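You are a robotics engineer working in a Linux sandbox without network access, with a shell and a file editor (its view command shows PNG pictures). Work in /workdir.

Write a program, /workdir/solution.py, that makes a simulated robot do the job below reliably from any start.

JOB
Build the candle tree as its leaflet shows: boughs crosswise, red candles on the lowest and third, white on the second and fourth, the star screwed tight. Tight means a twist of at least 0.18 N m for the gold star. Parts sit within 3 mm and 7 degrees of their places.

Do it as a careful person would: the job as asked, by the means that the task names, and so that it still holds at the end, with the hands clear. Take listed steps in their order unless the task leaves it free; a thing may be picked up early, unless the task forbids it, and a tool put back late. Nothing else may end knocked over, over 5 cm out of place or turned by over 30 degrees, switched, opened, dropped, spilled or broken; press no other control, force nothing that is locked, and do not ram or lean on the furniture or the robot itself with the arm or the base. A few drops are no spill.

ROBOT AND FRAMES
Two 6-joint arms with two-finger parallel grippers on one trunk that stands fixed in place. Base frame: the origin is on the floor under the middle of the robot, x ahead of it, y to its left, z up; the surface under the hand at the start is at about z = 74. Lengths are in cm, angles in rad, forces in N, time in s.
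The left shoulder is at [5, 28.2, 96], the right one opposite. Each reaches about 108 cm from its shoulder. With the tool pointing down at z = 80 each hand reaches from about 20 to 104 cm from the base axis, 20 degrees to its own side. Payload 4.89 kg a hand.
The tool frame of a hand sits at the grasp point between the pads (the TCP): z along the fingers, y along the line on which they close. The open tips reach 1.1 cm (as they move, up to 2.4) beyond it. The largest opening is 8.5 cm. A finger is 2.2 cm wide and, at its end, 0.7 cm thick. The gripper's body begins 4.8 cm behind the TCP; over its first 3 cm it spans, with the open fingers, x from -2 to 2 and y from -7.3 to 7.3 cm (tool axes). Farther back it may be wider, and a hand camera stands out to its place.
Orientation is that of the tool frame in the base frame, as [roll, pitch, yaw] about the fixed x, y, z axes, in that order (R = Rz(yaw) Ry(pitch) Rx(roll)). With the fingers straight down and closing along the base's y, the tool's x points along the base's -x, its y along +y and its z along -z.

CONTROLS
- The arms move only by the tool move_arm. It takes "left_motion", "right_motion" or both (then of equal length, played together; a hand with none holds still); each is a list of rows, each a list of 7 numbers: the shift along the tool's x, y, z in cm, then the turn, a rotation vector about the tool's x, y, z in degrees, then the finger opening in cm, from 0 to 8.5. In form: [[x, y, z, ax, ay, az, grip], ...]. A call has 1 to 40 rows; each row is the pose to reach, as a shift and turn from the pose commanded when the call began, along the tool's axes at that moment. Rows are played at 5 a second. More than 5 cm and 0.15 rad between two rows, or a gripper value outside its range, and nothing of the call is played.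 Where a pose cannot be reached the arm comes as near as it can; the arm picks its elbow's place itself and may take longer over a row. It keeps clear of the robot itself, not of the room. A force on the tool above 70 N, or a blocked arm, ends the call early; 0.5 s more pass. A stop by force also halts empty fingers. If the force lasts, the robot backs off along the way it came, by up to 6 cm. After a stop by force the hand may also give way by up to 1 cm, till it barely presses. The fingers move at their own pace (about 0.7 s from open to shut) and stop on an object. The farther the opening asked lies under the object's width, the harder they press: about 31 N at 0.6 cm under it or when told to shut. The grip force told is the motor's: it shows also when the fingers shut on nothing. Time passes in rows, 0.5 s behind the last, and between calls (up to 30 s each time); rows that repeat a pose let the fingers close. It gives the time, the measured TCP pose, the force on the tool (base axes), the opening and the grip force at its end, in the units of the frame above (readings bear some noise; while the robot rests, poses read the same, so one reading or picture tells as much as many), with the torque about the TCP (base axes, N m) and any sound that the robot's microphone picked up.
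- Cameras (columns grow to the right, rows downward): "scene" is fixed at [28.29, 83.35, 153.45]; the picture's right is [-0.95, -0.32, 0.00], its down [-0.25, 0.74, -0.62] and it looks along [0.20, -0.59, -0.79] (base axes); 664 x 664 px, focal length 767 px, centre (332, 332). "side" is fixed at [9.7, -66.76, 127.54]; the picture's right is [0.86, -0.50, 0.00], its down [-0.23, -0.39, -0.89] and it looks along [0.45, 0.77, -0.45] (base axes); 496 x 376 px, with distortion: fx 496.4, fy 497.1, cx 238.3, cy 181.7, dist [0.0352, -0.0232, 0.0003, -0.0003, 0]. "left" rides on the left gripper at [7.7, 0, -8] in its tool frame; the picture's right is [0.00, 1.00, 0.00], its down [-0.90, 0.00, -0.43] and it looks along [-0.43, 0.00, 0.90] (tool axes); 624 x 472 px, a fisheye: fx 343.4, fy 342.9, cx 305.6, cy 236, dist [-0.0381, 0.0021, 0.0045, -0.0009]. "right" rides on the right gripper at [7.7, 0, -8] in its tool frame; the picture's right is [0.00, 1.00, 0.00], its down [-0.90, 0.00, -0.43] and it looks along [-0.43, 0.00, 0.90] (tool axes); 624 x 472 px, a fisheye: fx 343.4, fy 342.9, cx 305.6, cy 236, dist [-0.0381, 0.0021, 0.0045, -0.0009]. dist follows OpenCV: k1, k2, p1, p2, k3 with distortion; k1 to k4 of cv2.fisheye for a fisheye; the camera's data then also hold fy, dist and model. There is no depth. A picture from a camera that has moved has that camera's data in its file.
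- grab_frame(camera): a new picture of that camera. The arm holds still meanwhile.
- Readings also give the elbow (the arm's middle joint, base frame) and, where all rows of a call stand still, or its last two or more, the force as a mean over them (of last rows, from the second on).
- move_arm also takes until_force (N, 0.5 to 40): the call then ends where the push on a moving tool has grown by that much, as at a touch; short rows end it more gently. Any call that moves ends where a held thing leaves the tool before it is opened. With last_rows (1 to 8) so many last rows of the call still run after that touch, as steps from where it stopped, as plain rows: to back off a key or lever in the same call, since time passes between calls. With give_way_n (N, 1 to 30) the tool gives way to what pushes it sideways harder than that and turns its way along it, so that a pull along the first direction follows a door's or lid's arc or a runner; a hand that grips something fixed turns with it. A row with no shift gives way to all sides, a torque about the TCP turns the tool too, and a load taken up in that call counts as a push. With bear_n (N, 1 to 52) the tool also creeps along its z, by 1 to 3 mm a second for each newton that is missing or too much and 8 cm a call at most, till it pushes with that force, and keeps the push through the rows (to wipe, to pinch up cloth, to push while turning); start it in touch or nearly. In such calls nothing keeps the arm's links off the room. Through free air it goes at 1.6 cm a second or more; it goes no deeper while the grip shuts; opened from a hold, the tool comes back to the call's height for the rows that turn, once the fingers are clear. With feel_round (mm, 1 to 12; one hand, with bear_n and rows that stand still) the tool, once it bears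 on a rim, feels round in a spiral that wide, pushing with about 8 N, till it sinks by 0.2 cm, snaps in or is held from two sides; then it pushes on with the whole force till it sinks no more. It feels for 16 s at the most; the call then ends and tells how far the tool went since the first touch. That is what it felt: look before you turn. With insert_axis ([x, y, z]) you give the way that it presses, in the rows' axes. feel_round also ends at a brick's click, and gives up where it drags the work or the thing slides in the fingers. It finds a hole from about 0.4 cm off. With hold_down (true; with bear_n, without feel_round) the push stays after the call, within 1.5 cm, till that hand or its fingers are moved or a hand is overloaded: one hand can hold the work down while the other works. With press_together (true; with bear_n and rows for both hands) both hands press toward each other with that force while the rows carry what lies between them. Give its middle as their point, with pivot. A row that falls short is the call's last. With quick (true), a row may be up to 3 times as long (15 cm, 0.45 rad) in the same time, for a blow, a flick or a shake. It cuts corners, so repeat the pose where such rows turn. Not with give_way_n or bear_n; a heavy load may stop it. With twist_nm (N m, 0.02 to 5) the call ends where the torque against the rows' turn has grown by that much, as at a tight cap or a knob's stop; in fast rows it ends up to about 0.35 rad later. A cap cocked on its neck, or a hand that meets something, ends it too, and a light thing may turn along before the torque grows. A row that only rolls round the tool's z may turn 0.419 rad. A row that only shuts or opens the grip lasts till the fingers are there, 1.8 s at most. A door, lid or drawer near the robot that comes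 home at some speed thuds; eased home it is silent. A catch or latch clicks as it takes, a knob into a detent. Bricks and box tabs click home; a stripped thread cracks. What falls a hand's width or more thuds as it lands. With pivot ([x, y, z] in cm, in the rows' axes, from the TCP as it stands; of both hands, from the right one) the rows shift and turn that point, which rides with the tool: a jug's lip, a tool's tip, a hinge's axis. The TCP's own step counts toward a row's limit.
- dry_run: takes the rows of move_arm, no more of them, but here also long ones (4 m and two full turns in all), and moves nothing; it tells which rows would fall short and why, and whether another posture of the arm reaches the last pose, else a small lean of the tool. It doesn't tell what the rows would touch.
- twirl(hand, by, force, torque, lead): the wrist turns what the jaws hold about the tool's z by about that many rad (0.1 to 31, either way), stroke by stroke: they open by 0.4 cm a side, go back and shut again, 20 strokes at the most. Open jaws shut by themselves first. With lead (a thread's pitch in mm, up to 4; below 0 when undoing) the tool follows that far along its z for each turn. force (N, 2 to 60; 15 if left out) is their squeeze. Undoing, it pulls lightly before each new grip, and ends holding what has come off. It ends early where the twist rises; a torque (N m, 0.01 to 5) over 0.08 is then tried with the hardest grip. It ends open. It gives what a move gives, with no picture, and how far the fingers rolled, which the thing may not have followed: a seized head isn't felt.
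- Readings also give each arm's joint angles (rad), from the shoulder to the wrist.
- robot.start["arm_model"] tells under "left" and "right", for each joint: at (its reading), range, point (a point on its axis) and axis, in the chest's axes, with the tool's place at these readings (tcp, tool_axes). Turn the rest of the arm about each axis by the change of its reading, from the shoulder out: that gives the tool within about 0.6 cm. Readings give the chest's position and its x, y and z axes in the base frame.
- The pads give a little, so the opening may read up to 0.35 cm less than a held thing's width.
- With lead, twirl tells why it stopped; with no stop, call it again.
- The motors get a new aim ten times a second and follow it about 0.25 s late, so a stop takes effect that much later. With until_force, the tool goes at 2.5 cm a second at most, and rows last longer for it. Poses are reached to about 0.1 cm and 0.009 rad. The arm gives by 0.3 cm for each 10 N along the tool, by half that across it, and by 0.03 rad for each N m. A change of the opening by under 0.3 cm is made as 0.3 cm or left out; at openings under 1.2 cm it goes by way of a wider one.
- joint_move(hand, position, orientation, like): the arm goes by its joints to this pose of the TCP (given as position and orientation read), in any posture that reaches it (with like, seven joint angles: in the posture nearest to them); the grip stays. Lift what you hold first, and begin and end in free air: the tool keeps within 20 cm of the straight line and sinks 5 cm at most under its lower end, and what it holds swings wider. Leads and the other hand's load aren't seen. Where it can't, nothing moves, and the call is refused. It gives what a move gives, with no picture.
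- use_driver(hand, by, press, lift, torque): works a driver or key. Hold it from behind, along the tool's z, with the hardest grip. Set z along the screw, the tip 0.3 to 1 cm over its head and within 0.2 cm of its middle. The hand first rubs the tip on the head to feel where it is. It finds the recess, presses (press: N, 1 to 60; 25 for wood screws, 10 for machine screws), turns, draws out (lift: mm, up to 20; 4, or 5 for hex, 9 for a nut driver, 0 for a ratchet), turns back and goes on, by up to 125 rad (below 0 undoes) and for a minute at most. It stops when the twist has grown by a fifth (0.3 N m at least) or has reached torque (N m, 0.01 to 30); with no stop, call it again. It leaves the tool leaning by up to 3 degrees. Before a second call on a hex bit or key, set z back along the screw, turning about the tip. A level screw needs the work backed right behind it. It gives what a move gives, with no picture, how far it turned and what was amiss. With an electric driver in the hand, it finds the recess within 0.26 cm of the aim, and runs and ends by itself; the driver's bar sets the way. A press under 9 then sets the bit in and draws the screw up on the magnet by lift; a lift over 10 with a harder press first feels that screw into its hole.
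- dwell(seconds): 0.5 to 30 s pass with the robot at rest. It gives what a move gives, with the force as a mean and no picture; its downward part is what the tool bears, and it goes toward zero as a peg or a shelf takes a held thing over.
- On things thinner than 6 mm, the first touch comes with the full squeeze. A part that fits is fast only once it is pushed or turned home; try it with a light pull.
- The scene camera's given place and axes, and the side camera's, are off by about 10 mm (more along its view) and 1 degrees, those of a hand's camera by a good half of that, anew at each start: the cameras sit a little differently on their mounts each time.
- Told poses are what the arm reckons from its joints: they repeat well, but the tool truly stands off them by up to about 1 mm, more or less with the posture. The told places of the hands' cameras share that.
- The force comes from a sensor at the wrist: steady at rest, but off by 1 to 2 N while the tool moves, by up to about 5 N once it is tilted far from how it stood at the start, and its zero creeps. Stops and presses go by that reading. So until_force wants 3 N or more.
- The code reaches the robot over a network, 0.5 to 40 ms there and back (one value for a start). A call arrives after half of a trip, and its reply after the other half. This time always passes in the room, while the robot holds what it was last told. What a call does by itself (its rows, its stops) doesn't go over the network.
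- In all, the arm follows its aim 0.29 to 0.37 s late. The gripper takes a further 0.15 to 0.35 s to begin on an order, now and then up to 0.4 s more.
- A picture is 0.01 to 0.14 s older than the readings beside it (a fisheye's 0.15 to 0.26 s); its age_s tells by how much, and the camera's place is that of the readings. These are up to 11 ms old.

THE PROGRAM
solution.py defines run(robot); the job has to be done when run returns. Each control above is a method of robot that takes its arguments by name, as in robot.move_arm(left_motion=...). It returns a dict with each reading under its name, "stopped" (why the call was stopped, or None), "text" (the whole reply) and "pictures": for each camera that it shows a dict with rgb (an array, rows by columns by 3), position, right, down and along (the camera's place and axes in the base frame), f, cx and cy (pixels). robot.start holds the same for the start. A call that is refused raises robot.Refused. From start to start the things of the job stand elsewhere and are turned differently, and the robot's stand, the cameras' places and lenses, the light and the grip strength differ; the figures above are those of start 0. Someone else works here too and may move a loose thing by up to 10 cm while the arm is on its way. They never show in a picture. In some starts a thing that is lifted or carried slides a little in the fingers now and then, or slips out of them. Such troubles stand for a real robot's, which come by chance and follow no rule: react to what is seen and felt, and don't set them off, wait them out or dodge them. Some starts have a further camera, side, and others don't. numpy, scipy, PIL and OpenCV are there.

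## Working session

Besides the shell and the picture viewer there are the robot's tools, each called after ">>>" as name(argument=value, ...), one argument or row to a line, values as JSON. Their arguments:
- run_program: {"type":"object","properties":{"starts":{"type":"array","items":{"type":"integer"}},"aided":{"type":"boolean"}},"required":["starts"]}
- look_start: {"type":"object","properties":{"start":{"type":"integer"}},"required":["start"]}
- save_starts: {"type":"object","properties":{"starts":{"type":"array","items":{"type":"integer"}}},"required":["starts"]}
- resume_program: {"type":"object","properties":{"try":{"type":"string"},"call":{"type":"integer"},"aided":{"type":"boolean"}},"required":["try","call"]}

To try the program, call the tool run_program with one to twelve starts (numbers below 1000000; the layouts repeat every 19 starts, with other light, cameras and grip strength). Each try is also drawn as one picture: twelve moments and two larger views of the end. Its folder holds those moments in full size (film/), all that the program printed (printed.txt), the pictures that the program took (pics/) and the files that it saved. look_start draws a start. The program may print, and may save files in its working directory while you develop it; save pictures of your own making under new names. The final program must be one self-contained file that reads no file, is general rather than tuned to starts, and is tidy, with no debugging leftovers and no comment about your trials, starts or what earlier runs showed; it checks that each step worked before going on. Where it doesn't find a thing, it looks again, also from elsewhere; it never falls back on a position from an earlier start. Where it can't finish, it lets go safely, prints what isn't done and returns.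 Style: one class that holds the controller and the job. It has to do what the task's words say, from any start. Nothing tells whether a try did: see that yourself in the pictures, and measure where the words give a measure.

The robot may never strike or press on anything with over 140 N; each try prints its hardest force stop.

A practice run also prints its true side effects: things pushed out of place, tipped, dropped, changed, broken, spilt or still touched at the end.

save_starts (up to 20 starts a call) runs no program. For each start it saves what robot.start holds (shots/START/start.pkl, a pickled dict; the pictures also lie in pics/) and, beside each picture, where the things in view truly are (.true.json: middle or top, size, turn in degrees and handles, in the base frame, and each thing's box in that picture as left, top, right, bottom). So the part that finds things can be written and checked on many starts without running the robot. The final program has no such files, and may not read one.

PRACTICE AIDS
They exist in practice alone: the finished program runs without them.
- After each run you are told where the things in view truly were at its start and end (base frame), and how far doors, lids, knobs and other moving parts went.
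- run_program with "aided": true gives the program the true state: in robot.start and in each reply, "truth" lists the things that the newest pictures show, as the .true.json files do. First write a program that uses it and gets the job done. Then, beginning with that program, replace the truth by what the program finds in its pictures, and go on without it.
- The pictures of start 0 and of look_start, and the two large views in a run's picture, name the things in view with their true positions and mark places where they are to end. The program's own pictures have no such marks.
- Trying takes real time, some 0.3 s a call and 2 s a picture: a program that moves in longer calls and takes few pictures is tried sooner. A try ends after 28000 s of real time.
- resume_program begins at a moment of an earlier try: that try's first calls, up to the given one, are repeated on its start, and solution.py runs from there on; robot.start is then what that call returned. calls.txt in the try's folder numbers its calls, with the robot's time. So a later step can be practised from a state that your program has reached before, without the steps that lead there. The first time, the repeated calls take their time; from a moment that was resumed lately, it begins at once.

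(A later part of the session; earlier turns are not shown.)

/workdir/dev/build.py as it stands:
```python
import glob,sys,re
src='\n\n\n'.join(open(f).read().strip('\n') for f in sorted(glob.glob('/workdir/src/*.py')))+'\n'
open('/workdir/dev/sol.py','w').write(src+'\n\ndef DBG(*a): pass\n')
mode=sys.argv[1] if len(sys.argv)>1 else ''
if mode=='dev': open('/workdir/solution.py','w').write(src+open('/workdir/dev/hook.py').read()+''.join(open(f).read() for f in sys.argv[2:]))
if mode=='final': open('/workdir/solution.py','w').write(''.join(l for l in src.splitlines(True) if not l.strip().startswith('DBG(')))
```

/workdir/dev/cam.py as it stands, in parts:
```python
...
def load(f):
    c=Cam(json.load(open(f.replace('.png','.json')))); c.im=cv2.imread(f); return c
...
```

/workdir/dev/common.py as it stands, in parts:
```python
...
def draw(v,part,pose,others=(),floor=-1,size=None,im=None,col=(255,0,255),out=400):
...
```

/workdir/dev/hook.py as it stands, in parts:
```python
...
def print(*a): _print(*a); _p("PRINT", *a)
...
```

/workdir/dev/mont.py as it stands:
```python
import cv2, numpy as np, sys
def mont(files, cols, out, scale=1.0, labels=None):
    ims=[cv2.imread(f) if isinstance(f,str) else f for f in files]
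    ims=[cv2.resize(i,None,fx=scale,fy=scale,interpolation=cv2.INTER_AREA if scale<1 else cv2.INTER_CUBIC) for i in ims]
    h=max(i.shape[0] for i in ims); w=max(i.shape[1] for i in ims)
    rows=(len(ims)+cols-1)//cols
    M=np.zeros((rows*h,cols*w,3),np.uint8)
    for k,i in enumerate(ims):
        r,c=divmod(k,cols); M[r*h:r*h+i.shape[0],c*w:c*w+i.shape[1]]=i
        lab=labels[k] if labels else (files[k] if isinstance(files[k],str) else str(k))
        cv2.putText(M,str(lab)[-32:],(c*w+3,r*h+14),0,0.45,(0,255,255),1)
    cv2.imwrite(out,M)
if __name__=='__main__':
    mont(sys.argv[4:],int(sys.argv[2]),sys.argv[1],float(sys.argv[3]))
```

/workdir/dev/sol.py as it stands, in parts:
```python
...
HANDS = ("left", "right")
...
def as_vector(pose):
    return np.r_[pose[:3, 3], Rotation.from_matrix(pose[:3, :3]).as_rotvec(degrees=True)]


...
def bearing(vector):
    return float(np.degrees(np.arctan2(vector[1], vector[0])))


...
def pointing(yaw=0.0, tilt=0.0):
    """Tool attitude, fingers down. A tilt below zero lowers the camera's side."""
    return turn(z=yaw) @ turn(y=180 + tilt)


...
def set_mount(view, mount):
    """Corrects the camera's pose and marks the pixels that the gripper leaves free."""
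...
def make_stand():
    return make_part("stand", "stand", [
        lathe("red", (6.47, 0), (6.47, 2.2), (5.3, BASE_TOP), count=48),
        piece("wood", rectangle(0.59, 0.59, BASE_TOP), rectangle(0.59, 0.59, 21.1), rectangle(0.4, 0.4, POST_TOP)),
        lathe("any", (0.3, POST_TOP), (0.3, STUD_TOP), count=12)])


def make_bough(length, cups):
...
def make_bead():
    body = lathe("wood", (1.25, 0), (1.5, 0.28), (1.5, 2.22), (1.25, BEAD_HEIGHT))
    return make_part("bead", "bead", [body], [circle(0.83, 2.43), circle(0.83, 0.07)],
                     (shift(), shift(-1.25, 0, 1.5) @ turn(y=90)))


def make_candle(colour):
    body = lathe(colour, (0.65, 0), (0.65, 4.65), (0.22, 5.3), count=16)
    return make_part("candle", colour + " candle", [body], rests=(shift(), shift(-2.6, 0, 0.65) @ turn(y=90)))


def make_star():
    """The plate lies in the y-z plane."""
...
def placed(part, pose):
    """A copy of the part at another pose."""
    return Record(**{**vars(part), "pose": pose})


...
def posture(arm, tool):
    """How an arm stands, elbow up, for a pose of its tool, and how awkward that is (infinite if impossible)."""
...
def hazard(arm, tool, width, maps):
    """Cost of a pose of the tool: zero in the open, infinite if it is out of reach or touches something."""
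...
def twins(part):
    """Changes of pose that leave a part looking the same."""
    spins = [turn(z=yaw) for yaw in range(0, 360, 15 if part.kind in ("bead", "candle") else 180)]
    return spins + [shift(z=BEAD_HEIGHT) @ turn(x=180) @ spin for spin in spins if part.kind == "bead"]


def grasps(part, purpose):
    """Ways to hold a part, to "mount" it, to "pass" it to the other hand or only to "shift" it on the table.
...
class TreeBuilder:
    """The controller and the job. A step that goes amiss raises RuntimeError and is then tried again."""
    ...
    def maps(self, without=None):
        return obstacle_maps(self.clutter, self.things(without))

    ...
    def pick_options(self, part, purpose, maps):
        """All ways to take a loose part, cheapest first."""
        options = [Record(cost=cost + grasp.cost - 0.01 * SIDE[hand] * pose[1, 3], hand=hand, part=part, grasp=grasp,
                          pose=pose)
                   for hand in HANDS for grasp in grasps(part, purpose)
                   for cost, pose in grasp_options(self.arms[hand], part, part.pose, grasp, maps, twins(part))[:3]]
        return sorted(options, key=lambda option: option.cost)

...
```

```bash
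cd /workdir; grep -v '^    \|^locate\|^held\|^closed\|^planted\|^  tree' runs/011_start0/log.txt | cut -c1-150 | sed 's/array//g' | awk '/plan 10 cm/{n++} n<2' | grep -v 'plan .* candle'
```

```text
cal left [ 0.5   0.29  0.44  0.03 -0.21 -0.13] 0.06
cal right [ 0.47  0.03  0.18  0.54 -0.15 -0.5 ] -0.00
stock [] cpu 42
post [50.3  9.2] 13.57 (([0.  , 0.1 , 0.05]), 0.6)
plan 26 cm bough 24 ('left', 1.71, [([ 50.46,  44.3 ,   2.9 ,   0.55, -21.  ,   2.95]), ([ 49.27,  13.48,   6.1 , -14.  , -17.78, -75.51])])
aside star [ 74.   -32.     1.15] 3.48
plan 26 cm bough 24 ('left', 1.71, [([ 50.46,  44.3 ,   2.9 ,   0.55, -21.  ,   2.95]), ([ 49.27,  13.48,   6.1 , -14.  , -17.78, -75.51])])
thread True 20.41 [ 1.9 -3.6  1.2] [0. 0.]
thread True 19.03 [ 0.6 -0.4 -0.2] [ 0.05 -0.09]
thread True 13.99 [ 0.1 -0.3 -0.3] [ 0.05 -0.09]
thread True 7.95 [ 0.5 -0.8 -0.2] [ 0.05 -0.09]
thread True 3.74 [ 0.6 -1.   0.1] [ 0.05 -0.09]
seated True -0.03 [ 0.2 -0.7  0.9]
sits 26 cm bough [ 0.1   0.02  0.02 -0.28  0.08  0.38] 1.00 1.00
ADDED 26 cm bough (([-0.02,  0.07,  0.  ]), -76.0, 0) stand (([-0.02,  0.17,  0.05]), 104.0, 0) t 225 cpu 45
plan bead 100 ('left', -0.29, [([  56.6 ,   24.32,    2.83,  -34.49,  -26.71, -100.18]), ([ 50.01,  10.39,   7.23, -25.28, -32.12, -73.43])]
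thread True 20.42 [ 0.1 -0.4  0.1] [0. 0.]
thread True 19.13 [-0.2 -0.8 -0.1] [0. 0.]
thread True 14.03 [-0.4 -0.2  0. ] [0. 0.]
thread True 8.04 [-0.2 -0.2  0. ] [0. 0.]
thread True 4.99 [ 0.1 -0.3 -0.2] [0. 0.]
seated True 0.04 [ 0.3 -0.2  0.5]
sits bead [ 0.01 -0.   -0.02  0.03  1.02  0.45] 0.87 0.99
ADDED bead (([0.03, 0.07, 0.05]), 91.0, 0) stand (([0.03, 0.17, 0.05]), 104.0, 0) t 269 cpu 47
dry right hand would fall short: row 6, 7, 8, 9 (row 6: joint 3 at its end (1 is at the shoulder); short by 2.9 cm and 0.122 rad; another posture of t
unreachable right [([47.34, 28.66,  2.9 ]), ([ 43.45, -25.34,   2.9 ])]
dry right hand would fall short: row 6, 7, 8, 9 (row 6: joint 3 at its end (1 is at the shoulder); short by 2.9 cm and 0.122 rad; another posture of t
unreachable right [([47.34, 28.66,  2.9 ]), ([ 43.45, -25.34,   2.9 ])]
dry right hand would fall short: row 6, 7, 8, 9 (row 6: joint 3 at its end (1 is at the shoulder); short by 2.9 cm and 0.122 rad; another posture of t
unreachable right [([47.34, 28.66,  2.9 ]), ([ 43.45, -28.34,   2.9 ])]
dry right hand would fall short: row 6, 7, 8, 9 (row 6: joint 3 at its end (1 is at the shoulder); short by 2.9 cm and 0.122 rad; another posture of t
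unreachable right [([47.34, 28.66,  2.9 ]), ([ 43.45, -28.34,   2.9 ])]
dry right hand would fall short: row 6, 7, 8, 9 (row 6: joint 3 at its end (1 is at the shoulder); short by 2.9 cm and 0.122 rad; another posture of t
unreachable right [([47.34, 28.66,  2.9 ]), ([ 37.15, -27.68,   2.9 ])]
dry right hand would fall short: row 6, 7, 8, 9 (row 6: joint 3 at its end (1 is at the shoulder); short by 2.9 cm and 0.122 rad; another posture of t
unreachable right [([47.34, 28.66,  2.9 ]), ([ 37.15, -27.68,   2.9 ])]
dry right hand would fall short: row 6, 7, 8 (row 6: joint 3 at its end (1 is at the shoulder); short by 2.9 cm and 0.122 rad; another posture of the 
unreachable right [([47.34, 28.66,  2.9 ]), ([ 38.85, -36.32,   2.9 ])]
dry right hand would fall short: row 6, 7, 8 (row 6: joint 3 at its end (1 is at the shoulder); short by 2.9 cm and 0.122 rad; another posture of the 
unreachable right [([47.34, 28.66,  2.9 ]), ([ 38.85, -36.32,   2.9 ])]
sits red candle [0.01 0.01 0.04 0.16 0.75 0.03] 0.93 0.00
ADDED red candle (([ 0.08, -0.01, -0.14]), 57.0, 0) stand (([0.  , 0.18, 0.05]), 104.0, 0) t 310 cpu 49
dry right hand would fall short: row 6, 7, 8, 9 (row 6: joint 3 at its end (1 is at the shoulder); short by 2.0 cm and 0.628 rad; another posture of t
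unreachable right [([47.34, 28.66,  2.9 ]), ([ 43.45, -25.34,   2.9 ])]
dry right hand would fall short: row 6, 7, 8, 9 (row 6: joint 3 at its end (1 is at the shoulder); short by 2.0 cm and 0.628 rad; another posture of t
unreachable right [([47.34, 28.66,  2.9 ]), ([ 43.45, -25.34,   2.9 ])]
dry right hand would fall short: row 6, 7, 8, 9 (row 6: joint 3 at its end (1 is at the shoulder); short by 2.0 cm and 0.628 rad; another posture of t
unreachable right [([47.34, 28.66,  2.9 ]), ([ 43.45, -28.34,   2.9 ])]
dry right hand would fall short: row 6, 7, 8, 9 (row 6: joint 3 at its end (1 is at the shoulder); short by 2.0 cm and 0.628 rad; another posture of t
unreachable right [([47.34, 28.66,  2.9 ]), ([ 43.45, -28.34,   2.9 ])]
dry right hand would fall short: row 6, 7, 8, 9 (row 6: joint 3 at its end (1 is at the shoulder); short by 2.0 cm and 0.628 rad; another posture of t
unreachable right [([47.34, 28.66,  2.9 ]), ([ 37.15, -27.68,   2.9 ])]
dry right hand would fall short: row 6, 7, 8, 9 (row 6: joint 3 at its end (1 is at the shoulder); short by 2.0 cm and 0.628 rad; another posture of t
unreachable right [([47.34, 28.66,  2.9 ]), ([ 37.15, -27.68,   2.9 ])]
dry right hand would fall short: row 6, 7, 8 (row 6: joint 3 at its end (1 is at the shoulder); short by 2.0 cm and 0.628 rad; another posture of the 
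unreachable right [([47.34, 28.66,  2.9 ]), ([ 38.85, -36.32,   2.9 ])]
dry right hand would fall short: row 6, 7, 8 (row 6: joint 3 at its end (1 is at the shoulder); short by 2.0 cm and 0.628 rad; another posture of the 
unreachable right [([47.34, 28.66,  2.9 ]), ([ 38.85, -36.32,   2.9 ])]
sits red candle [0.01 0.02 0.04 0.12 0.28 0.07] 0.96 0.00
ADDED red candle (([ 0.01,  0.06, -0.07]), 146.0, 0) stand (([0.02, 0.03, 0.05]), 104.0, 0) t 344 cpu 51
plan 22 cm bough 24 ('left', 1.36, [([ 55.07,  56.45,   2.9 ,  32.17,  -0.99, 173.58]), ([ 46.04,   8.1 ,   9.8 ,   2.49, -20.9 ,  13.42])])
dry right hand would fall short: row 6, 7, 8, 9 (row 6: joint 3 at its end (1 is at the shoulder); short by 2.9 cm and 0.122 rad; another posture of t
unreachable right [([47.34, 28.66,  2.9 ]), ([ 43.45, -25.34,   2.9 ])]
dry right hand would fall short: row 6, 7, 8, 9 (row 6: joint 3 at its end (1 is at the shoulder); short by 2.9 cm and 0.122 rad; another posture of t
unreachable right [([47.34, 28.66,  2.9 ]), ([ 43.45, -25.34,   2.9 ])]
dry right hand would fall short: row 6, 7, 8, 9 (row 6: joint 3 at its end (1 is at the shoulder); short by 2.9 cm and 0.122 rad; another posture of t
unreachable right [([47.34, 28.66,  2.9 ]), ([ 43.45, -28.34,   2.9 ])]
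dry right hand would fall short: row 6, 7, 8, 9 (row 6: joint 3 at its end (1 is at the shoulder); short by 2.9 cm and 0.122 rad; another posture of t
unreachable right [([47.34, 28.66,  2.9 ]), ([ 43.45, -28.34,   2.9 ])]
dry right hand would fall short: row 6, 7, 8, 9 (row 6: joint 3 at its end (1 is at the shoulder); short by 2.9 cm and 0.122 rad; another posture of t
unreachable right [([47.34, 28.66,  2.9 ]), ([ 37.15, -27.68,   2.9 ])]
dry right hand would fall short: row 6, 7, 8, 9 (row 6: joint 3 at its end (1 is at the shoulder); short by 2.9 cm and 0.122 rad; another posture of t
unreachable right [([47.34, 28.66,  2.9 ]), ([ 37.15, -27.68,   2.9 ])]
dry right hand would fall short: row 6, 7, 8 (row 6: joint 3 at its end (1 is at the shoulder); short by 2.9 cm and 0.122 rad; another posture of the 
unreachable right [([47.34, 28.66,  2.9 ]), ([ 38.85, -36.32,   2.9 ])]
dry right hand would fall short: row 6, 7, 8 (row 6: joint 3 at its end (1 is at the shoulder); short by 2.9 cm and 0.122 rad; another posture of the 
unreachable right [([47.34, 28.66,  2.9 ]), ([ 38.85, -36.32,   2.9 ])]
thread True 20.40 [0.1 0.  0. ] [0. 0.]
thread True 19.08 [0.2 0.2 0. ] [0. 0.]
thread True 13.97 [-0.5  0.4  0.3] [0. 0.]
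thread True 7.98 [ 0.1  0.1 -0.1] [0. 0.]
thread True 7.49 [-0.2 -0.2 -0.1] [0. 0.]
seated True 0.02 [0.2 0.3 1.1]
sits 22 cm bough [-0.01 -0.02  0.03 -0.25  0.06 -0.27] 0.97 1.00
ADDED 22 cm bough (([-0.03,  0.08,  0.  ]), -167.0, 0) stand (([-0.03,  0.08,  0.05]), 104.0, 0) t 398 cpu 53
plan bead 72 ('right', 0.83, [([ 51.22, -10.45,   2.83,  19.62, -34.5 ,  56.99]), ([ 50.  ,  10.3 ,  10.93, -25.28, -32.12, -73.43])])
dry right hand would fall short: row 6, 7, 8, 9 (row 6: joint 3 at its end (1 is at the shoulder); short by 2.8 cm and 0.122 rad; another posture of t
unreachable right [([47.34, 28.66,  2.9 ]), ([ 43.45, -25.34,   2.9 ])]
dry right hand would fall short: row 6, 7, 8, 9 (row 6: joint 3 at its end (1 is at the shoulder); short by 2.8 cm and 0.122 rad; another posture of t
unreachable right [([47.34, 28.66,  2.9 ]), ([ 43.45, -25.34,   2.9 ])]
dry right hand would fall short: row 6, 7, 8, 9 (row 6: joint 3 at its end (1 is at the shoulder); short by 2.8 cm and 0.122 rad; another posture of t
unreachable right [([47.34, 28.66,  2.9 ]), ([ 43.45, -28.34,   2.9 ])]
dry right hand would fall short: row 6, 7, 8, 9 (row 6: joint 3 at its end (1 is at the shoulder); short by 2.8 cm and 0.122 rad; another posture of t
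unreachable right [([47.34, 28.66,  2.9 ]), ([ 43.45, -28.34,   2.9 ])]
dry right hand would fall short: row 6, 7, 8, 9 (row 6: joint 3 at its end (1 is at the shoulder); short by 2.8 cm and 0.122 rad; another posture of t
unreachable right [([47.34, 28.66,  2.9 ]), ([ 37.15, -27.68,   2.9 ])]
dry right hand would fall short: row 6, 7, 8, 9 (row 6: joint 3 at its end (1 is at the shoulder); short by 2.8 cm and 0.122 rad; another posture of t
unreachable right [([47.34, 28.66,  2.9 ]), ([ 37.15, -27.68,   2.9 ])]
dry right hand would fall short: row 6, 7, 8 (row 6: joint 3 at its end (1 is at the shoulder); short by 2.8 cm and 0.122 rad; another posture of the 
unreachable right [([47.34, 28.66,  2.9 ]), ([ 38.85, -36.32,   2.9 ])]
dry right hand would fall short: row 6, 7, 8 (row 6: joint 3 at its end (1 is at the shoulder); short by 2.8 cm and 0.122 rad; another posture of the 
unreachable right [([47.34, 28.66,  2.9 ]), ([ 38.85, -36.32,   2.9 ])]
thread True 20.37 [ 0.1 -1.1  0. ] [0. 0.]
thread True 19.07 [ 1.9 -0.4  0.5] [0. 0.]
thread True 14.01 [-0.2 -1.   0.7] [ 0.06 -0.01]
thread True 8.66 [-0.3 -0.5 -0.3] [ 0.06 -0.01]
seated True -0.01 [ 0.6 -0.4  0.6]
sits bead [ 0.01  0.04  0.01 -0.07  0.55  0.31] 0.97 0.92
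ADDED bead None stand (([-0.07,  0.09,  0.05]), 104.0, 0) t 448 cpu 54
dry right hand would fall short: row 7, 8, 9, 10 (row 7: joint 3 at its end (1 is at the shoulder); short by 1.4 cm and 0.262 rad; another posture of 
unreachable right [([47.34, 28.66,  2.9 ]), ([ 43.45, -25.34,   2.9 ])]
dry right hand would fall short: row 7, 8, 9, 10 (row 7: joint 3 at its end (1 is at the shoulder); short by 1.4 cm and 0.262 rad; another posture of 
unreachable right [([47.34, 28.66,  2.9 ]), ([ 43.45, -25.34,   2.9 ])]
dry right hand would fall short: row 7, 8, 9, 10 (row 7: joint 3 at its end (1 is at the shoulder); short by 1.4 cm and 0.262 rad; another posture of 
unreachable right [([47.34, 28.66,  2.9 ]), ([ 43.45, -28.34,   2.9 ])]
dry right hand would fall short: row 7, 8, 9, 10 (row 7: joint 3 at its end (1 is at the shoulder); short by 1.4 cm and 0.262 rad; another posture of 
unreachable right [([47.34, 28.66,  2.9 ]), ([ 43.45, -28.34,   2.9 ])]
dry right hand would fall short: row 7, 8, 9, 10 (row 7: joint 3 at its end (1 is at the shoulder); short by 1.4 cm and 0.262 rad; another posture of 
unreachable right [([47.34, 28.66,  2.9 ]), ([ 37.15, -27.68,   2.9 ])]
dry right hand would fall short: row 7, 8, 9, 10 (row 7: joint 3 at its end (1 is at the shoulder); short by 1.4 cm and 0.262 rad; another posture of 
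unreachable right [([47.34, 28.66,  2.9 ]), ([ 37.15, -27.68,   2.9 ])]
dry right hand would fall short: row 7, 8, 9 (row 7: joint 3 at its end (1 is at the shoulder); short by 1.4 cm and 0.262 rad; another posture of the 
unreachable right [([47.34, 28.66,  2.9 ]), ([ 38.85, -36.32,   2.9 ])]
dry right hand would fall short: row 7, 8, 9 (row 7: joint 3 at its end (1 is at the shoulder); short by 1.4 cm and 0.262 rad; another posture of the 
unreachable right [([47.34, 28.66,  2.9 ]), ([ 38.85, -36.32,   2.9 ])]
sits white candle [-0.    0.02  0.03 -0.43 -0.13  0.02] 0.90 0.00
ADDED white candle (([ 0.  , -0.07, -0.03]), -32.0, 0) stand (([-0.03,  0.01,  0.05]), 104.0, 0) t 485 cpu 56
dry right hand would fall short: row 8, 9, 10, 11 (row 8: joint 3 at its end (1 is at the shoulder); short by 2.3 cm and 0.506 rad; another posture of
unreachable right [([47.34, 28.66,  2.9 ]), ([ 43.45, -25.34,   2.9 ])]
dry right hand would fall short: row 8, 9, 10, 11 (row 8: joint 3 at its end (1 is at the shoulder); short by 2.3 cm and 0.506 rad; another posture of
unreachable right [([47.34, 28.66,  2.9 ]), ([ 43.45, -25.34,   2.9 ])]
dry right hand would fall short: row 8, 9, 10, 11 (row 8: joint 3 at its end (1 is at the shoulder); short by 2.3 cm and 0.506 rad; another posture of
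unreachable right [([47.34, 28.66,  2.9 ]), ([ 43.45, -28.34,   2.9 ])]
dry right hand would fall short: row 8, 9, 10, 11 (row 8: joint 3 at its end (1 is at the shoulder); short by 2.3 cm and 0.506 rad; another posture of
unreachable right [([47.34, 28.66,  2.9 ]), ([ 43.45, -28.34,   2.9 ])]
dry right hand would fall short: row 8, 9, 10, 11 (row 8: joint 3 at its end (1 is at the shoulder); short by 2.3 cm and 0.506 rad; another posture of
unreachable right [([47.34, 28.66,  2.9 ]), ([ 37.15, -27.68,   2.9 ])]
dry right hand would fall short: row 8, 9, 10, 11 (row 8: joint 3 at its end (1 is at the shoulder); short by 2.3 cm and 0.506 rad; another posture of
unreachable right [([47.34, 28.66,  2.9 ]), ([ 37.15, -27.68,   2.9 ])]
dry right hand would fall short: row 8, 9, 10 (row 8: joint 3 at its end (1 is at the shoulder); short by 2.3 cm and 0.506 rad; another posture of the
unreachable right [([47.34, 28.66,  2.9 ]), ([ 38.85, -36.32,   2.9 ])]
dry right hand would fall short: row 8, 9, 10 (row 8: joint 3 at its end (1 is at the shoulder); short by 2.3 cm and 0.506 rad; another posture of the
unreachable right [([47.34, 28.66,  2.9 ]), ([ 38.85, -36.32,   2.9 ])]
sits white candle [ 0.    0.    0.05  0.15  0.29 -0.04] 0.87 0.00
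ADDED white candle (([ 0.1 , -0.01, -0.07]), 98.0, 0) stand (([0.13, 0.04, 0.05]), 104.0, 0) t 519 cpu 58
plan 18 cm bough 16 ('left', 0.93, [([ 59.99,  32.49,   2.9 ,  -2.21, -29.95,  -8.26]), ([ 49.82,  11.67,  13.5 , -19.98, -25.38, -74.56])])
dry right hand would fall short: row 6, 7, 8, 9 (row 6: joint 3 at its end (1 is at the shoulder); short by 2.8 cm and 0.122 rad; another posture of t
unreachable right [([47.34, 28.66,  2.9 ]), ([ 43.45, -25.34,   2.9 ])]
dry right hand would fall short: row 6, 7, 8, 9 (row 6: joint 3 at its end (1 is at the shoulder); short by 2.8 cm and 0.122 rad; another posture of t
unreachable right [([47.34, 28.66,  2.9 ]), ([ 43.45, -25.34,   2.9 ])]
dry right hand would fall short: row 6, 7, 8, 9 (row 6: joint 3 at its end (1 is at the shoulder); short by 2.8 cm and 0.122 rad; another posture of t
unreachable right [([47.34, 28.66,  2.9 ]), ([ 43.45, -28.34,   2.9 ])]
dry right hand would fall short: row 6, 7, 8, 9 (row 6: joint 3 at its end (1 is at the shoulder); short by 2.8 cm and 0.122 rad; another posture of t
unreachable right [([47.34, 28.66,  2.9 ]), ([ 43.45, -28.34,   2.9 ])]
dry right hand would fall short: row 6, 7, 8, 9 (row 6: joint 3 at its end (1 is at the shoulder); short by 2.8 cm and 0.122 rad; another posture of t
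< truncated lines 157-248 >
...66  0.02] 0.94 0.00
ADDED red candle (([ 0.1 ,  0.05, -0.08]), 12.0, 0) stand (([0.04, 0.03, 0.05]), 103.0, 0) t 852 cpu 69
dry right hand would fall short: row 6, 7, 8, 9 (row 6: joint 3 at its end (1 is at the shoulder); short by 2.9 cm and 0.122 rad; another posture of t
unreachable right [([47.34, 28.66,  2.9 ]), ([ 43.45, -25.34,   2.9 ])]
dry right hand would fall short: row 6, 7, 8, 9 (row 6: joint 3 at its end (1 is at the shoulder); short by 2.9 cm and 0.122 rad; another posture of t
unreachable right [([47.34, 28.66,  2.9 ]), ([ 43.45, -25.34,   2.9 ])]
dry right hand would fall short: row 6, 7, 8, 9 (row 6: joint 3 at its end (1 is at the shoulder); short by 2.9 cm and 0.122 rad; another posture of t
unreachable right [([47.34, 28.66,  2.9 ]), ([ 43.45, -28.34,   2.9 ])]
dry right hand would fall short: row 6, 7, 8, 9 (row 6: joint 3 at its end (1 is at the shoulder); short by 2.9 cm and 0.122 rad; another posture of t
unreachable right [([47.34, 28.66,  2.9 ]), ([ 43.45, -28.34,   2.9 ])]
dry right hand would fall short: row 6, 7, 8, 9 (row 6: joint 3 at its end (1 is at the shoulder); short by 2.9 cm and 0.122 rad; another posture of t
unreachable right [([47.34, 28.66,  2.9 ]), ([ 37.15, -27.68,   2.9 ])]
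dry right hand would fall short: row 6, 7, 8, 9 (row 6: joint 3 at its end (1 is at the shoulder); short by 2.9 cm and 0.122 rad; another posture of t
unreachable right [([47.34, 28.66,  2.9 ]), ([ 37.15, -27.68,   2.9 ])]
dry right hand would fall short: row 6, 7, 8 (row 6: joint 3 at its end (1 is at the shoulder); short by 2.9 cm and 0.122 rad; another posture of the 
unreachable right [([47.34, 28.66,  2.9 ]), ([ 38.85, -36.32,   2.9 ])]
dry right hand would fall short: row 6, 7, 8 (row 6: joint 3 at its end (1 is at the shoulder); short by 2.9 cm and 0.122 rad; another posture of the 
unreachable right [([47.34, 28.66,  2.9 ]), ([ 38.85, -36.32,   2.9 ])]
sits red candle [-0.   -0.01  0.01  0.14 -0.01 -0.03] 0.98 0.00
ADDED red candle (([ 0.07, -0.01, -0.12]), 54.0, 0) stand (([ 0.07, -0.06,  0.05]), 103.0, 0) t 890 cpu 70
plan 14 cm bough 32 ('left', 0.17, [([ 61.7 ,  50.51,   2.9 ,   0.01, -30.  ,   0.02]), ([ 47.84,   8.53,  17.2 ,   3.51, -29.86,  13.11])])
dry right hand would fall short: row 6, 7, 8, 9 (row 6: joint 3 at its end (1 is at the shoulder); short by 2.9 cm and 0.122 rad; another posture of t
unreachable right [([47.34, 28.66,  2.9 ]), ([ 43.45, -25.34,   2.9 ])]
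dry right hand would fall short: row 6, 7, 8, 9 (row 6: joint 3 at its end (1 is at the shoulder); short by 2.9 cm and 0.122 rad; another posture of t
unreachable right [([47.34, 28.66,  2.9 ]), ([ 43.45, -25.34,   2.9 ])]
dry right hand would fall short: row 6, 7, 8, 9 (row 6: joint 3 at its end (1 is at the shoulder); short by 2.9 cm and 0.122 rad; another posture of t
unreachable right [([47.34, 28.66,  2.9 ]), ([ 43.45, -28.34,   2.9 ])]
dry right hand would fall short: row 6, 7, 8, 9 (row 6: joint 3 at its end (1 is at the shoulder); short by 2.9 cm and 0.122 rad; another posture of t
unreachable right [([47.34, 28.66,  2.9 ]), ([ 43.45, -28.34,   2.9 ])]
dry right hand would fall short: row 6, 7, 8, 9 (row 6: joint 3 at its end (1 is at the shoulder); short by 2.9 cm and 0.122 rad; another posture of t
unreachable right [([47.34, 28.66,  2.9 ]), ([ 37.15, -27.68,   2.9 ])]
dry right hand would fall short: row 6, 7, 8, 9 (row 6: joint 3 at its end (1 is at the shoulder); short by 2.9 cm and 0.122 rad; another posture of t
unreachable right [([47.34, 28.66,  2.9 ]), ([ 37.15, -27.68,   2.9 ])]
dry right hand would fall short: row 6, 7, 8 (row 6: joint 3 at its end (1 is at the shoulder); short by 2.9 cm and 0.122 rad; another posture of the 
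unreachable right [([47.34, 28.66,  2.9 ]), ([ 38.85, -36.32,   2.9 ])]
dry right hand would fall short: row 6, 7, 8 (row 6: joint 3 at its end (1 is at the shoulder); short by 2.9 cm and 0.122 rad; another posture of the 
unreachable right [([47.34, 28.66,  2.9 ]), ([ 38.85, -36.32,   2.9 ])]
thread True 20.40 [-0.1 -0.3 -0.2] [0. 0.]
thread True 19.10 [ 0.  -0.2 -0.4] [0. 0.]
thread True 14.93 [-0.2 -0.2 -0.4] [0. 0.]
seated True 0.02 [ 0.  -0.2  0.4]
sits 14 cm bough [-0.02  0.03 -0.03  0.01  0.09 -0.05] 1.00 1.00
ADDED 14 cm bough (([0.04, 0.09, 0.  ]), 13.0, 0) stand (([0.04, 0.09, 0.05]), 103.0, 0) t 935 cpu 72
plan bead 24 ('right', 1.05, [([ 79.14, -15.3 ,   2.83,  34.66, -26.59, 100.66]), ([ 50.08,  10.42,  18.33, -25.33, -32.09, -73.58])])
dry right hand would fall short: row 6, 7, 8, 9 (row 6: joint 3 at its end (1 is at the shoulder); short by 2.8 cm and 0.122 rad; another posture of t
unreachable right [([47.34, 28.66,  2.9 ]), ([ 43.45, -25.34,   2.9 ])]
dry right hand would fall short: row 6, 7, 8, 9 (row 6: joint 3 at its end (1 is at the shoulder); short by 2.8 cm and 0.122 rad; another posture of t
unreachable right [([47.34, 28.66,  2.9 ]), ([ 43.45, -25.34,   2.9 ])]
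dry right hand would fall short: row 6, 7, 8, 9 (row 6: joint 3 at its end (1 is at the shoulder); short by 2.8 cm and 0.122 rad; another posture of t
unreachable right [([47.34, 28.66,  2.9 ]), ([ 43.45, -28.34,   2.9 ])]
dry right hand would fall short: row 6, 7, 8, 9 (row 6: joint 3 at its end (1 is at the shoulder); short by 2.8 cm and 0.122 rad; another posture of t
unreachable right [([47.34, 28.66,  2.9 ]), ([ 43.45, -28.34,   2.9 ])]
dry right hand would fall short: row 6, 7, 8, 9 (row 6: joint 3 at its end (1 is at the shoulder); short by 2.8 cm and 0.122 rad; another posture of t
unreachable right [([47.34, 28.66,  2.9 ]), ([ 37.15, -27.68,   2.9 ])]
dry right hand would fall short: row 6, 7, 8, 9 (row 6: joint 3 at its end (1 is at the shoulder); short by 2.8 cm and 0.122 rad; another posture of t
unreachable right [([47.34, 28.66,  2.9 ]), ([ 37.15, -27.68,   2.9 ])]
dry right hand would fall short: row 6, 7, 8 (row 6: joint 3 at its end (1 is at the shoulder); short by 2.8 cm and 0.122 rad; another posture of the 
unreachable right [([47.34, 28.66,  2.9 ]), ([ 38.85, -36.32,   2.9 ])]
dry right hand would fall short: row 6, 7, 8 (row 6: joint 3 at its end (1 is at the shoulder); short by 2.8 cm and 0.122 rad; another posture of the 
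unreachable right [([47.34, 28.66,  2.9 ]), ([ 38.85, -36.32,   2.9 ])]
thread True 20.47 [-1.4 -4.7  4.1] [0. 0.]
thread False 20.28 [ 0.4 -3.8  1.5] [-0.03 -0.1 ]
thread False 20.30 [-0.2 -3.9  1.3] [-0.02 -0.2 ]
thread False 20.30 [-0.1 -0.7  1.6] [-0.02 -0.3 ]
thread False 20.27 [ 0.3 -0.5  0.7] [-0.02 -0.3 ]
thread False 20.26 [ 0.  -0.9  1.4] [-0.02 -0.3 ]
thread False 20.24 [0.4 0.8 0.9] [-0.02 -0.3 ]
thread False 20.22 [0.3 1.2 0.2] [-0.02 -0.3 ]
seated False 4.72 [0.3 1.2 0.2]
PRINT Trying again: the bead does not go down the post.
post [50.35  9.26] 13.47 (([0.05, 0.06, 0.05]), -0.5)
thread False 21.55 [-0.1  0.1 -0.6] [0. 0.]
thread False 21.56 [ 0.5 -0.4 -0.8] [0. 0.]
thread False 21.51 [-0.8 -0.5  0.3] [0. 0.]
thread False 21.38 [-0.4 -1.8 -0.1] [0. 0.]
thread False 21.10 [-0.7 -2.9 -1.5] [-0.01 -0.05]
thread True 20.41 [ 0.4 -0.5 -0.4] [-0.03 -0.14]
thread True 19.19 [0.4 0.2 0.5] [-0.03 -0.14]
thread True 16.08 [ 0.4 -0.1 -0.8] [-0.03 -0.14]
seated True 0.00 [ 0.2 -0.2  0.4]
sits bead [-0.02  0.02 -0.08 -0.18  0.44  0.44] 0.91 1.00
ADDED bead (([-0.  ,  0.12,  0.05]), 179.0, 0) stand (([-0.  ,  0.12,  0.05]), 104.0, 0) t 1058 cpu 75
dry right hand would fall short: row 5, 6, 7, 8 (row 5: joint 3 at its end (1 is at the shoulder); short by 1.4 cm and 0.14 rad; another posture of th
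unreachable right [([47.34, 28.66,  2.9 ]), ([ 43.45, -25.34,   2.9 ])]
dry right hand would fall short: row 5, 6, 7, 8 (row 5: joint 3 at its end (1 is at the shoulder); short by 1.4 cm and 0.14 rad; another posture of th
unreachable right [([47.34, 28.66,  2.9 ]), ([ 43.45, -25.34,   2.9 ])]
dry right hand would fall short: row 5, 6, 7, 8 (row 5: joint 3 at its end (1 is at the shoulder); short by 1.4 cm and 0.14 rad; another posture of th
unreachable right [([47.34, 28.66,  2.9 ]), ([ 43.45, -28.34,   2.9 ])]
dry right hand would fall short: row 5, 6, 7, 8 (row 5: joint 3 at its end (1 is at the shoulder); short by 1.4 cm and 0.14 rad; another posture of th
unreachable right [([47.34, 28.66,  2.9 ]), ([ 43.45, -28.34,   2.9 ])]
dry right hand would fall short: row 5, 6, 7, 8 (row 5: joint 3 at its end (1 is at the shoulder); short by 1.4 cm and 0.14 rad; another posture of th
unreachable right [([47.34, 28.66,  2.9 ]), ([ 37.15, -27.68,   2.9 ])]
dry right hand would fall short: row 5, 6, 7, 8 (row 5: joint 3 at its end (1 is at the shoulder); short by 1.4 cm and 0.14 rad; another posture of th
unreachable right [([47.34, 28.66,  2.9 ]), ([ 37.15, -27.68,   2.9 ])]
dry right hand would fall short: row 5, 6, 7 (row 5: joint 3 at its end (1 is at the shoulder); short by 1.4 cm and 0.14 rad; another posture of the a
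unreachable right [([47.34, 28.66,  2.9 ]), ([ 38.85, -36.32,   2.9 ])]
dry right hand would fall short: row 5, 6, 7 (row 5: joint 3 at its end (1 is at the shoulder); short by 1.4 cm and 0.14 rad; another posture of the a
unreachable right [([47.34, 28.66,  2.9 ]), ([ 38.85, -36.32,   2.9 ])]
sits white candle [ 0.   -0.    0.11 -0.54  0.23 -0.03] 0.99 0.00
ADDED white candle (([ 0.1 ,  0.05, -0.14]), 67.0, 0) stand (([0.07, 0.03, 0.05]), 104.0, 0) t 1094 cpu 77
dry right hand would fall short: row 7, 8, 9, 10 (row 7: joint 3 at its end (1 is at the shoulder); short by 2.3 cm and 0.367 rad; another posture of 
unreachable right [([47.34, 28.66,  2.9 ]), ([ 43.45, -25.34,   2.9 ])]
dry right hand would fall short: row 7, 8, 9, 10 (row 7: joint 3 at its end (1 is at the shoulder); short by 2.3 cm and 0.367 rad; another posture of 
unreachable right [([47.34, 28.66,  2.9 ]), ([ 43.45, -25.34,   2.9 ])]
dry right hand would fall short: row 7, 8, 9, 10 (row 7: joint 3 at its end (1 is at the shoulder); short by 2.3 cm and 0.367 rad; another posture of 
unreachable right [([47.34, 28.66,  2.9 ]), ([ 43.45, -28.34,   2.9 ])]
dry right hand would fall short: row 7, 8, 9, 10 (row 7: joint 3 at its end (1 is at the shoulder); short by 2.3 cm and 0.367 rad; another posture of 
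unreachable right [([47.34, 28.66,  2.9 ]), ([ 43.45, -28.34,   2.9 ])]
dry right hand would fall short: row 7, 8, 9, 10 (row 7: joint 3 at its end (1 is at the shoulder); short by 2.3 cm and 0.367 rad; another posture of 
unreachable right [([47.34, 28.66,  2.9 ]), ([ 37.15, -27.68,   2.9 ])]
dry right hand would fall short: row 7, 8, 9, 10 (row 7: joint 3 at its end (1 is at the shoulder); short by 2.3 cm and 0.367 rad; another posture of 
unreachable right [([47.34, 28.66,  2.9 ]), ([ 37.15, -27.68,   2.9 ])]
dry right hand would fall short: row 7, 8, 9 (row 7: joint 3 at its end (1 is at the shoulder); short by 2.3 cm and 0.367 rad; another posture of the 
unreachable right [([47.34, 28.66,  2.9 ]), ([ 38.85, -36.32,   2.9 ])]
dry right hand would fall short: row 7, 8, 9 (row 7: joint 3 at its end (1 is at the shoulder); short by 2.3 cm and 0.367 rad; another posture of the 
unreachable right [([47.34, 28.66,  2.9 ]), ([ 38.85, -36.32,   2.9 ])]
sits white candle [ 0.   -0.05  0.1  -0.45  0.02 -0.07] 0.83 0.00
ADDED white candle (([ 0.04,  0.01, -0.15]), 68.0, 0) stand (([0.04, 0.02, 0.05]), 104.0, 0) t 1126 cpu 78
dry right hand would fall short: row 7, 8, 9, 10, 11 (row 7: joint 3 at its end (1 is at the shoulder); short by 3.5 cm and 0.628 rad; another posture
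unreachable right [([47.34, 28.66,  2.9 ]), ([49.32, 13.5 , 20.9 ])]
dry right hand would fall short: row 7, 8, 9 (row 7: joint 3 at its end (1 is at the shoulder); short by 3.5 cm and 0.628 rad; another posture of the 
unreachable right [([47.34, 28.66,  2.9 ]), ([51.37,  4.94, 20.9 ])]
dry right hand would fall short: row 7, 8, 9, 10, 11 (row 7: joint 3 at its end (1 is at the shoulder); short by 3.5 cm and 0.628 rad; another posture
unreachable right [([47.34, 28.66,  2.9 ]), ([49.32, 13.5 , 20.9 ])]
dry right hand would fall short: row 7, 8, 9 (row 7: joint 3 at its end (1 is at the shoulder); short by 3.5 cm and 0.628 rad; another posture of the 
unreachable right [([47.34, 28.66,  2.9 ]), ([51.37,  4.94, 20.9 ])]
plan 10 cm bough 4 None
dry right hand would fall short: row 7, 8, 9, 10 (row 7: joint 3 at its end (1 is at the shoulder); short by 3.5 cm and 0.628 rad; another posture of 
unreachable right [([47.34, 28.66,  2.9 ]), ([ 43.45, -25.34,   2.9 ])]
dry right hand would fall short: row 7, 8, 9, 10 (row 7: joint 3 at its end (1 is at the shoulder); short by 3.5 cm and 0.628 rad; another posture of 
unreachable right [([47.34, 28.66,  2.9 ]), ([ 43.45, -25.34,   2.9 ])]
dry right hand would fall short: row 7, 8, 9, 10 (row 7: joint 3 at its end (1 is at the shoulder); short by 3.5 cm and 0.628 rad; another posture of 
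unreachable right [([47.34, 28.66,  2.9 ]), ([ 43.45, -28.34,   2.9 ])]
dry right hand would fall short: row 7, 8, 9, 10 (row 7: joint 3 at its end (1 is at the shoulder); short by 3.5 cm and 0.628 rad; another posture of 
unreachable right [([47.34, 28.66,  2.9 ]), ([ 43.45, -28.34,   2.9 ])]
dry right hand would fall short: row 7, 8, 9, 10 (row 7: joint 3 at its end (1 is at the shoulder); short by 3.5 cm and 0.628 rad; another posture of 
unreachable right [([47.34, 28.66,  2.9 ]), ([ 37.15, -27.68,   2.9 ])]
dry right hand would fall short: row 7, 8, 9, 10 (row 7: joint 3 at its end (1 is at the shoulder); short by 3.5 cm and 0.628 rad; another posture of 
unreachable right [([47.34, 28.66,  2.9 ]), ([ 37.15, -27.68,   2.9 ])]
dry right hand would fall short: row 7, 8, 9 (row 7: joint 3 at its end (1 is at the shoulder); short by 3.5 cm and 0.628 rad; another posture of the 
unreachable right [([47.34, 28.66,  2.9 ]), ([ 38.85, -36.32,   2.9 ])]
dry right hand would fall short: row 7, 8, 9 (row 7: joint 3 at its end (1 is at the shoulder); short by 3.5 cm and 0.628 rad; another posture of the 
unreachable right [([47.34, 28.66,  2.9 ]), ([ 38.85, -36.32,   2.9 ])]
PRINT Trying again: there is no room to handle the 10 cm bough.
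dry right hand would fall short: row 7, 8, 9, 10, 11 (row 7: joint 3 at its end (1 is at the shoulder); short by 3.5 cm and 0.628 rad; another posture
unreachable right [([47.34, 28.66,  2.9 ]), ([49.32, 13.5 , 20.9 ])]
dry right hand would fall short: row 7, 8, 9 (row 7: joint 3 at its end (1 is at the shoulder); short by 3.5 cm and 0.628 rad; another posture of the 
unreachable right [([47.34, 28.66,  2.9 ]), ([51.37,  4.94, 20.9 ])]
dry right hand would fall short: row 7, 8, 9, 10, 11 (row 7: joint 3 at its end (1 is at the shoulder); short by 3.5 cm and 0.628 rad; another posture
unreachable right [([47.34, 28.66,  2.9 ]), ([49.32, 13.5 , 20.9 ])]
dry right hand would fall short: row 7, 8, 9 (row 7: joint 3 at its end (1 is at the shoulder); short by 3.5 cm and 0.628 rad; another posture of the 
unreachable right [([47.34, 28.66,  2.9 ]), ([51.37,  4.94, 20.9 ])]
```

```bash
cd /workdir && sed 's/array//g' runs/011_start0/log.txt | grep '^held\|^  tree\|^thread\|^plan\|^PRINT' | awk '/^plan/{p=($2=="bead"||$4=="bough"); if(p)print substr($0,1,28); n=0; next} /^thread/{n++; if(n>1)next} /^PRINT/{n=0;next} p{print substr($0,1,110)}' | head -58; ls -la --time-style=full-iso runs/007_start*/printed.txt runs/008_start*/printed.txt | awk '{print substr($7,1,8), $9}' | sort | tr '\n' ' ' | sed 's/runs\///g;s/\/printed.txt//g'; ls runs/011_start0 | tr '\n' ' '
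```

```text
plan 26 cm bough 24 ('left',
plan 26 cm bough 24 ('left',
held [ 0.02  0.03 -0.01  0.02  0.12 -0.46] 0.97 true (([0.04, 0.02, 0.  ]), -77.0, 0)
  tree [-0.02  0.07] 0.81 top [ 0.15 -0.21] 0.75 true [-0.02  0.17]
thread True 20.41 [ 1.9 -3.6  1.2] [0. 0.]
plan bead 100 ('left', -0.29
held [ 0.01  0.01  0.05  0.01 -0.13  0.  ] 0.92 true (([ 0.06, -0.02,  0.04]), 91.0, 1)
  tree [ 0.05 -0.  ] 0.86 top [ 0.03 -0.05] 0.78 true [0.03 0.17]
thread True 20.42 [ 0.1 -0.4  0.1] [0. 0.]
plan 22 cm bough 24 ('left',
held [ 0.01  0.05  0.05  0.01 -0.14 -0.07] 0.98 true (([ 0.04,  0.06, -0.03]), -166.0, 0)
  tree [-0.05  0.04] 0.90 top [0.05 0.03] 0.89 true [-0.03  0.08]
thread True 20.40 [0.1 0.  0. ] [0. 0.]
plan bead 72 ('right', 0.83,
held [ 0.01  0.05 -0.01 -0.    0.21  0.  ] 0.92 true None
  tree [-0.04  0.02] 0.87 top [ 0.22 -0.01] 0.86 true [-0.07  0.09]
thread True 20.37 [ 0.1 -1.1  0. ] [0. 0.]
plan 18 cm bough 16 ('left',
held [ 0.    0.05  0.02  0.07  0.02 -0.23] 0.96 true (([0.02, 0.02, 0.  ]), -76.0, 0)
  tree [-0.11  0.06] 0.79 top [ 0.11 -0.16] 0.79 true [0.02 0.1 ]
thread True 20.42 [ 0.5  0.1 -0.4] [0. 0.]
plan bead 48 ('right', 1.8, 
held [0.   0.03 0.02 0.01 0.03 0.  ] 0.90 true (([ 0.07, -0.02, -0.02]), 89.0, 0)
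  tree [-0.06  0.41] 0.83 top [-0.01  0.03] 0.82 true [-0.04  0.5 ]
thread False 21.55 [-0.2  0.4 -0.1] [0. 0.]
  tree [ 0.06 -0.37] 0.95 top [0.01 0.07] 0.83 true [0.03 0.03]
held [ 0.    0.    0.14 -0.   -0.05 -0.  ] 0.88 true (([0.04, 0.06, 0.09]), 88.0, 6)
  tree [-0.07  0.43] 0.85 top [-0.01  0.05] 0.81 true [-0.04  0.45]
thread False 21.32 [-1.2 -1.5  0.7] [0. 0.]
  tree [ 0.05 -0.42] 0.95 top [0.02 0.01] 0.99 true [0.01 0.03]
held [ 0.    0.02 -0.02 -0.01 -0.16  0.  ] 0.78 true (([0.08, 0.01, 0.07]), 88.0, 10)
  tree [ 0.04 -0.01] 0.84 top [-0.09  0.42] 0.81 true [0.05 0.02]
thread True 20.48 [-0.6  2.7  0.7] [0. 0.]
  tree [-0.03  0.03] 0.97 top [0.01 0.03] 0.95 true [0.02 0.06]
held [ 0.01  0.01 -0.   -0.   -0.6   0.  ] 0.76 true (([-0.02,  0.  ,  0.08]), 163.0, 9)
  tree [ 0.13 -0.04] 0.89 top [ 0.01 -0.  ] 0.84 true [0.15 0.01]
thread False 21.31 [ 0.4 -0.5 -0.2] [0. 0.]
plan 14 cm bough 32 ('left',
held [-0.01  0.06  0.05  0.02  0.08 -0.26] 0.93 true (([-0.02,  0.1 ,  0.03]), 13.0, 0)
  tree [-0.02  0.16] 0.93 top [0.01 0.  ] 0.93 true [0.04 0.09]
thread True 20.40 [-0.1 -0.3 -0.2] [0. 0.]
plan bead 24 ('right', 1.05,
held [-0.    0.02 -0.01  0.    0.03  0.  ] 0.84 true (([ 0.02, -0.04,  0.02]), 37.0, 0)
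  tree [-0.06  0.38] 0.83 top [-0.01  0.03] 0.82 true [-0.01  0.47]
thread True 20.47 [-1.4 -4.7  4.1] [0. 0.]
  tree [ 0.07 -0.41] 0.95 top [0.01 0.01] 0.96 true [0.05 0.06]
held [ 0.01  0.02  0.16  0.   -0.11  0.  ] 0.82 true (([-0.05, -0.13,  0.02]), 180.0, 11)
  tree [-0.06  0.05] 0.90 top [0.   0.01] 0.89 true [-0.    0.12]
thread False 21.55 [-0.1  0.1 -0.6] [0. 0.]
plan 10 cm bough 4 None
plan 10 cm bough 4 None
plan 10 cm bough 4 None
plan 10 cm bough 4 None
plan 10 cm bough 4 None
plan 10 cm bough 4 None
plan 10 cm bough 4 None
05:17:45 007_start8 05:17:46 007_start6 05:17:47 007_start13 05:17:47 007_start7 05:18:15 007_start2 05:18:17 007_start5 05:18:18 007_start12 05:18:18 007_start3 05:18:44 007_start14 05:18:46 007_start1 05:27:01 008_start11 05:27:01 008_start15 05:27:02 008_start18 05:27:02 008_start4 05:27:22 008_start16 05:27:22 008_start9 calls.txt dbg.pkl film film.png log.txt map23.png pics printed.txt snap10_514.pkl snap11_569.pkl snap12_603.pkl snap13_635.pkl snap14_708.pkl snap15_741.pkl snap16_774.pkl snap1_127.pkl snap2_152.pkl snap3_186.pkl snap4_219.pkl snap5_253.pkl snap6_286.pkl snap7_319.pkl snap8_352.pkl snap9_385.pkl solution.py 
```

```bash
cd /workdir && cat >> dev/common.py <<'EOF'
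def part_named(n):
    return make_stand() if n=='stand' else make_bead() if n=='bead' else make_star() if n=='star' else make_candle(n.split()[0]) if 'candle' in n else make_bough(int(n.split()[0]),n.split()[0]!='10')
part_named=functools.lru_cache(None)(part_named)
def load_dbg(folder):
    D=pickle.load(open('/workdir/runs/'+folder+'/dbg.pkl','rb')); V=[]
    for d in D['views']:
        v=Record(**d); v.rgb=cv2.imdecode(np.frombuffer(d['jpg'],np.uint8),1); v.maps={}; v.loads=[placed(part_named(n),p) for n,p in d['loads']]
        set_mount(v,inv(v.told)@v.pose); V.append(v)
    F=[Record(name=n,part=part_named(n),pose=p,views=[V[i] for i in vs],res=r,others=[placed(part_named(a),b) for a,b in o],floor=fl) for n,p,vs,r,o,fl in D['fits']]
    return Record(views=V,fits=F,D=D)
def truth_of(v,name):
    T=[t for t in v.truth or [] if name in t['name']]
    return np.array(T[0]['centre'])-(0,0,74) if T else None
def job_from(snap,start=0):
    class R:
        class Refused(Exception): pass
    R.start=pickle.load(open(f'/workdir/shots/{start}/start.pkl','rb'))
    J=TreeBuilder(R); S=pickle.load(open('/workdir/runs/'+snap,'rb')); pool=[J.stand]+J.loose
    for k,v in S.items():
        if isinstance(v,list):
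            parts=[]
            for name,pose,seen,host,seat in v:
                p=pool.pop([q.name for q in pool].index(name)); p.pose,p.last_seen,p.host,p.seat=pose,seen,host,seat; parts.append(p)
            setattr(J,k,parts)
        elif isinstance(v,np.ndarray): setattr(J,k,v.astype(getattr(J,k).dtype))
        elif v is not None: setattr(J,k,v)
    for p in J.tree+J.loose: p.host=p.host and [q for q in J.tree if q.name==p.host][0]
    return J
EOF
cat > dev/a1.py <<'EOF'
from common import *
L=load_dbg('011_start0'); ims=[]
for f in L.fits:
    if f.name=='stand' and f.floor<0 and f.views[0].loads and abs(f.res.pose[1,3]-9.2)>0.25 or (f.name=='stand' and f.floor<0 and f.views[0].loads and f.views[0].loads[0].name[:2]=='26'):
        v=f.views[0]; ims+= [draw(v,f.part,f.res.pose,f.others+v.loads,out=420)]
cv2.imwrite('/workdir/dev/o.png',np.hstack(ims[:2]+ims[-1:]))
J=job_from('011_start0/snap2_152.pkl')
p=[q for q in J.loose if q.name=='10 cm bough'][0]; print(p.pose[:3,3],bearing(p.pose[:,0]))
for o in J.pick_options(p,'shift',J.maps(p))[:12]:
    t=o.pose@o.grasp.tool; print(o.hand,round(o.cost,2),as_vector(t@inv(pointing())),posture(J.arms[o.hand],t).twist)
for h in HANDS:
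  for c in twins(p):
    t=p.pose@c@grasps(p,'shift')[0].tool; print(h,posture(J.arms[h],t).strain,hazard(J.arms[h],t,4.6,J.maps(p)))
EOF
python dev/a1.py
```

```text
[43.02 27.81 -0.  ] 11.171203848701905
right 2.92 [  47.34   28.66    2.9   -30.8    -3.01 -166.16] 193.01116429359166
right 3.22 [  47.34   28.66    2.9   -30.8    -3.01 -166.16] 193.01116429359166
left 0.02109808425039217 inf
left 0.8636223918080959 inf
right 0.0 inf
right 0.0 inf
```

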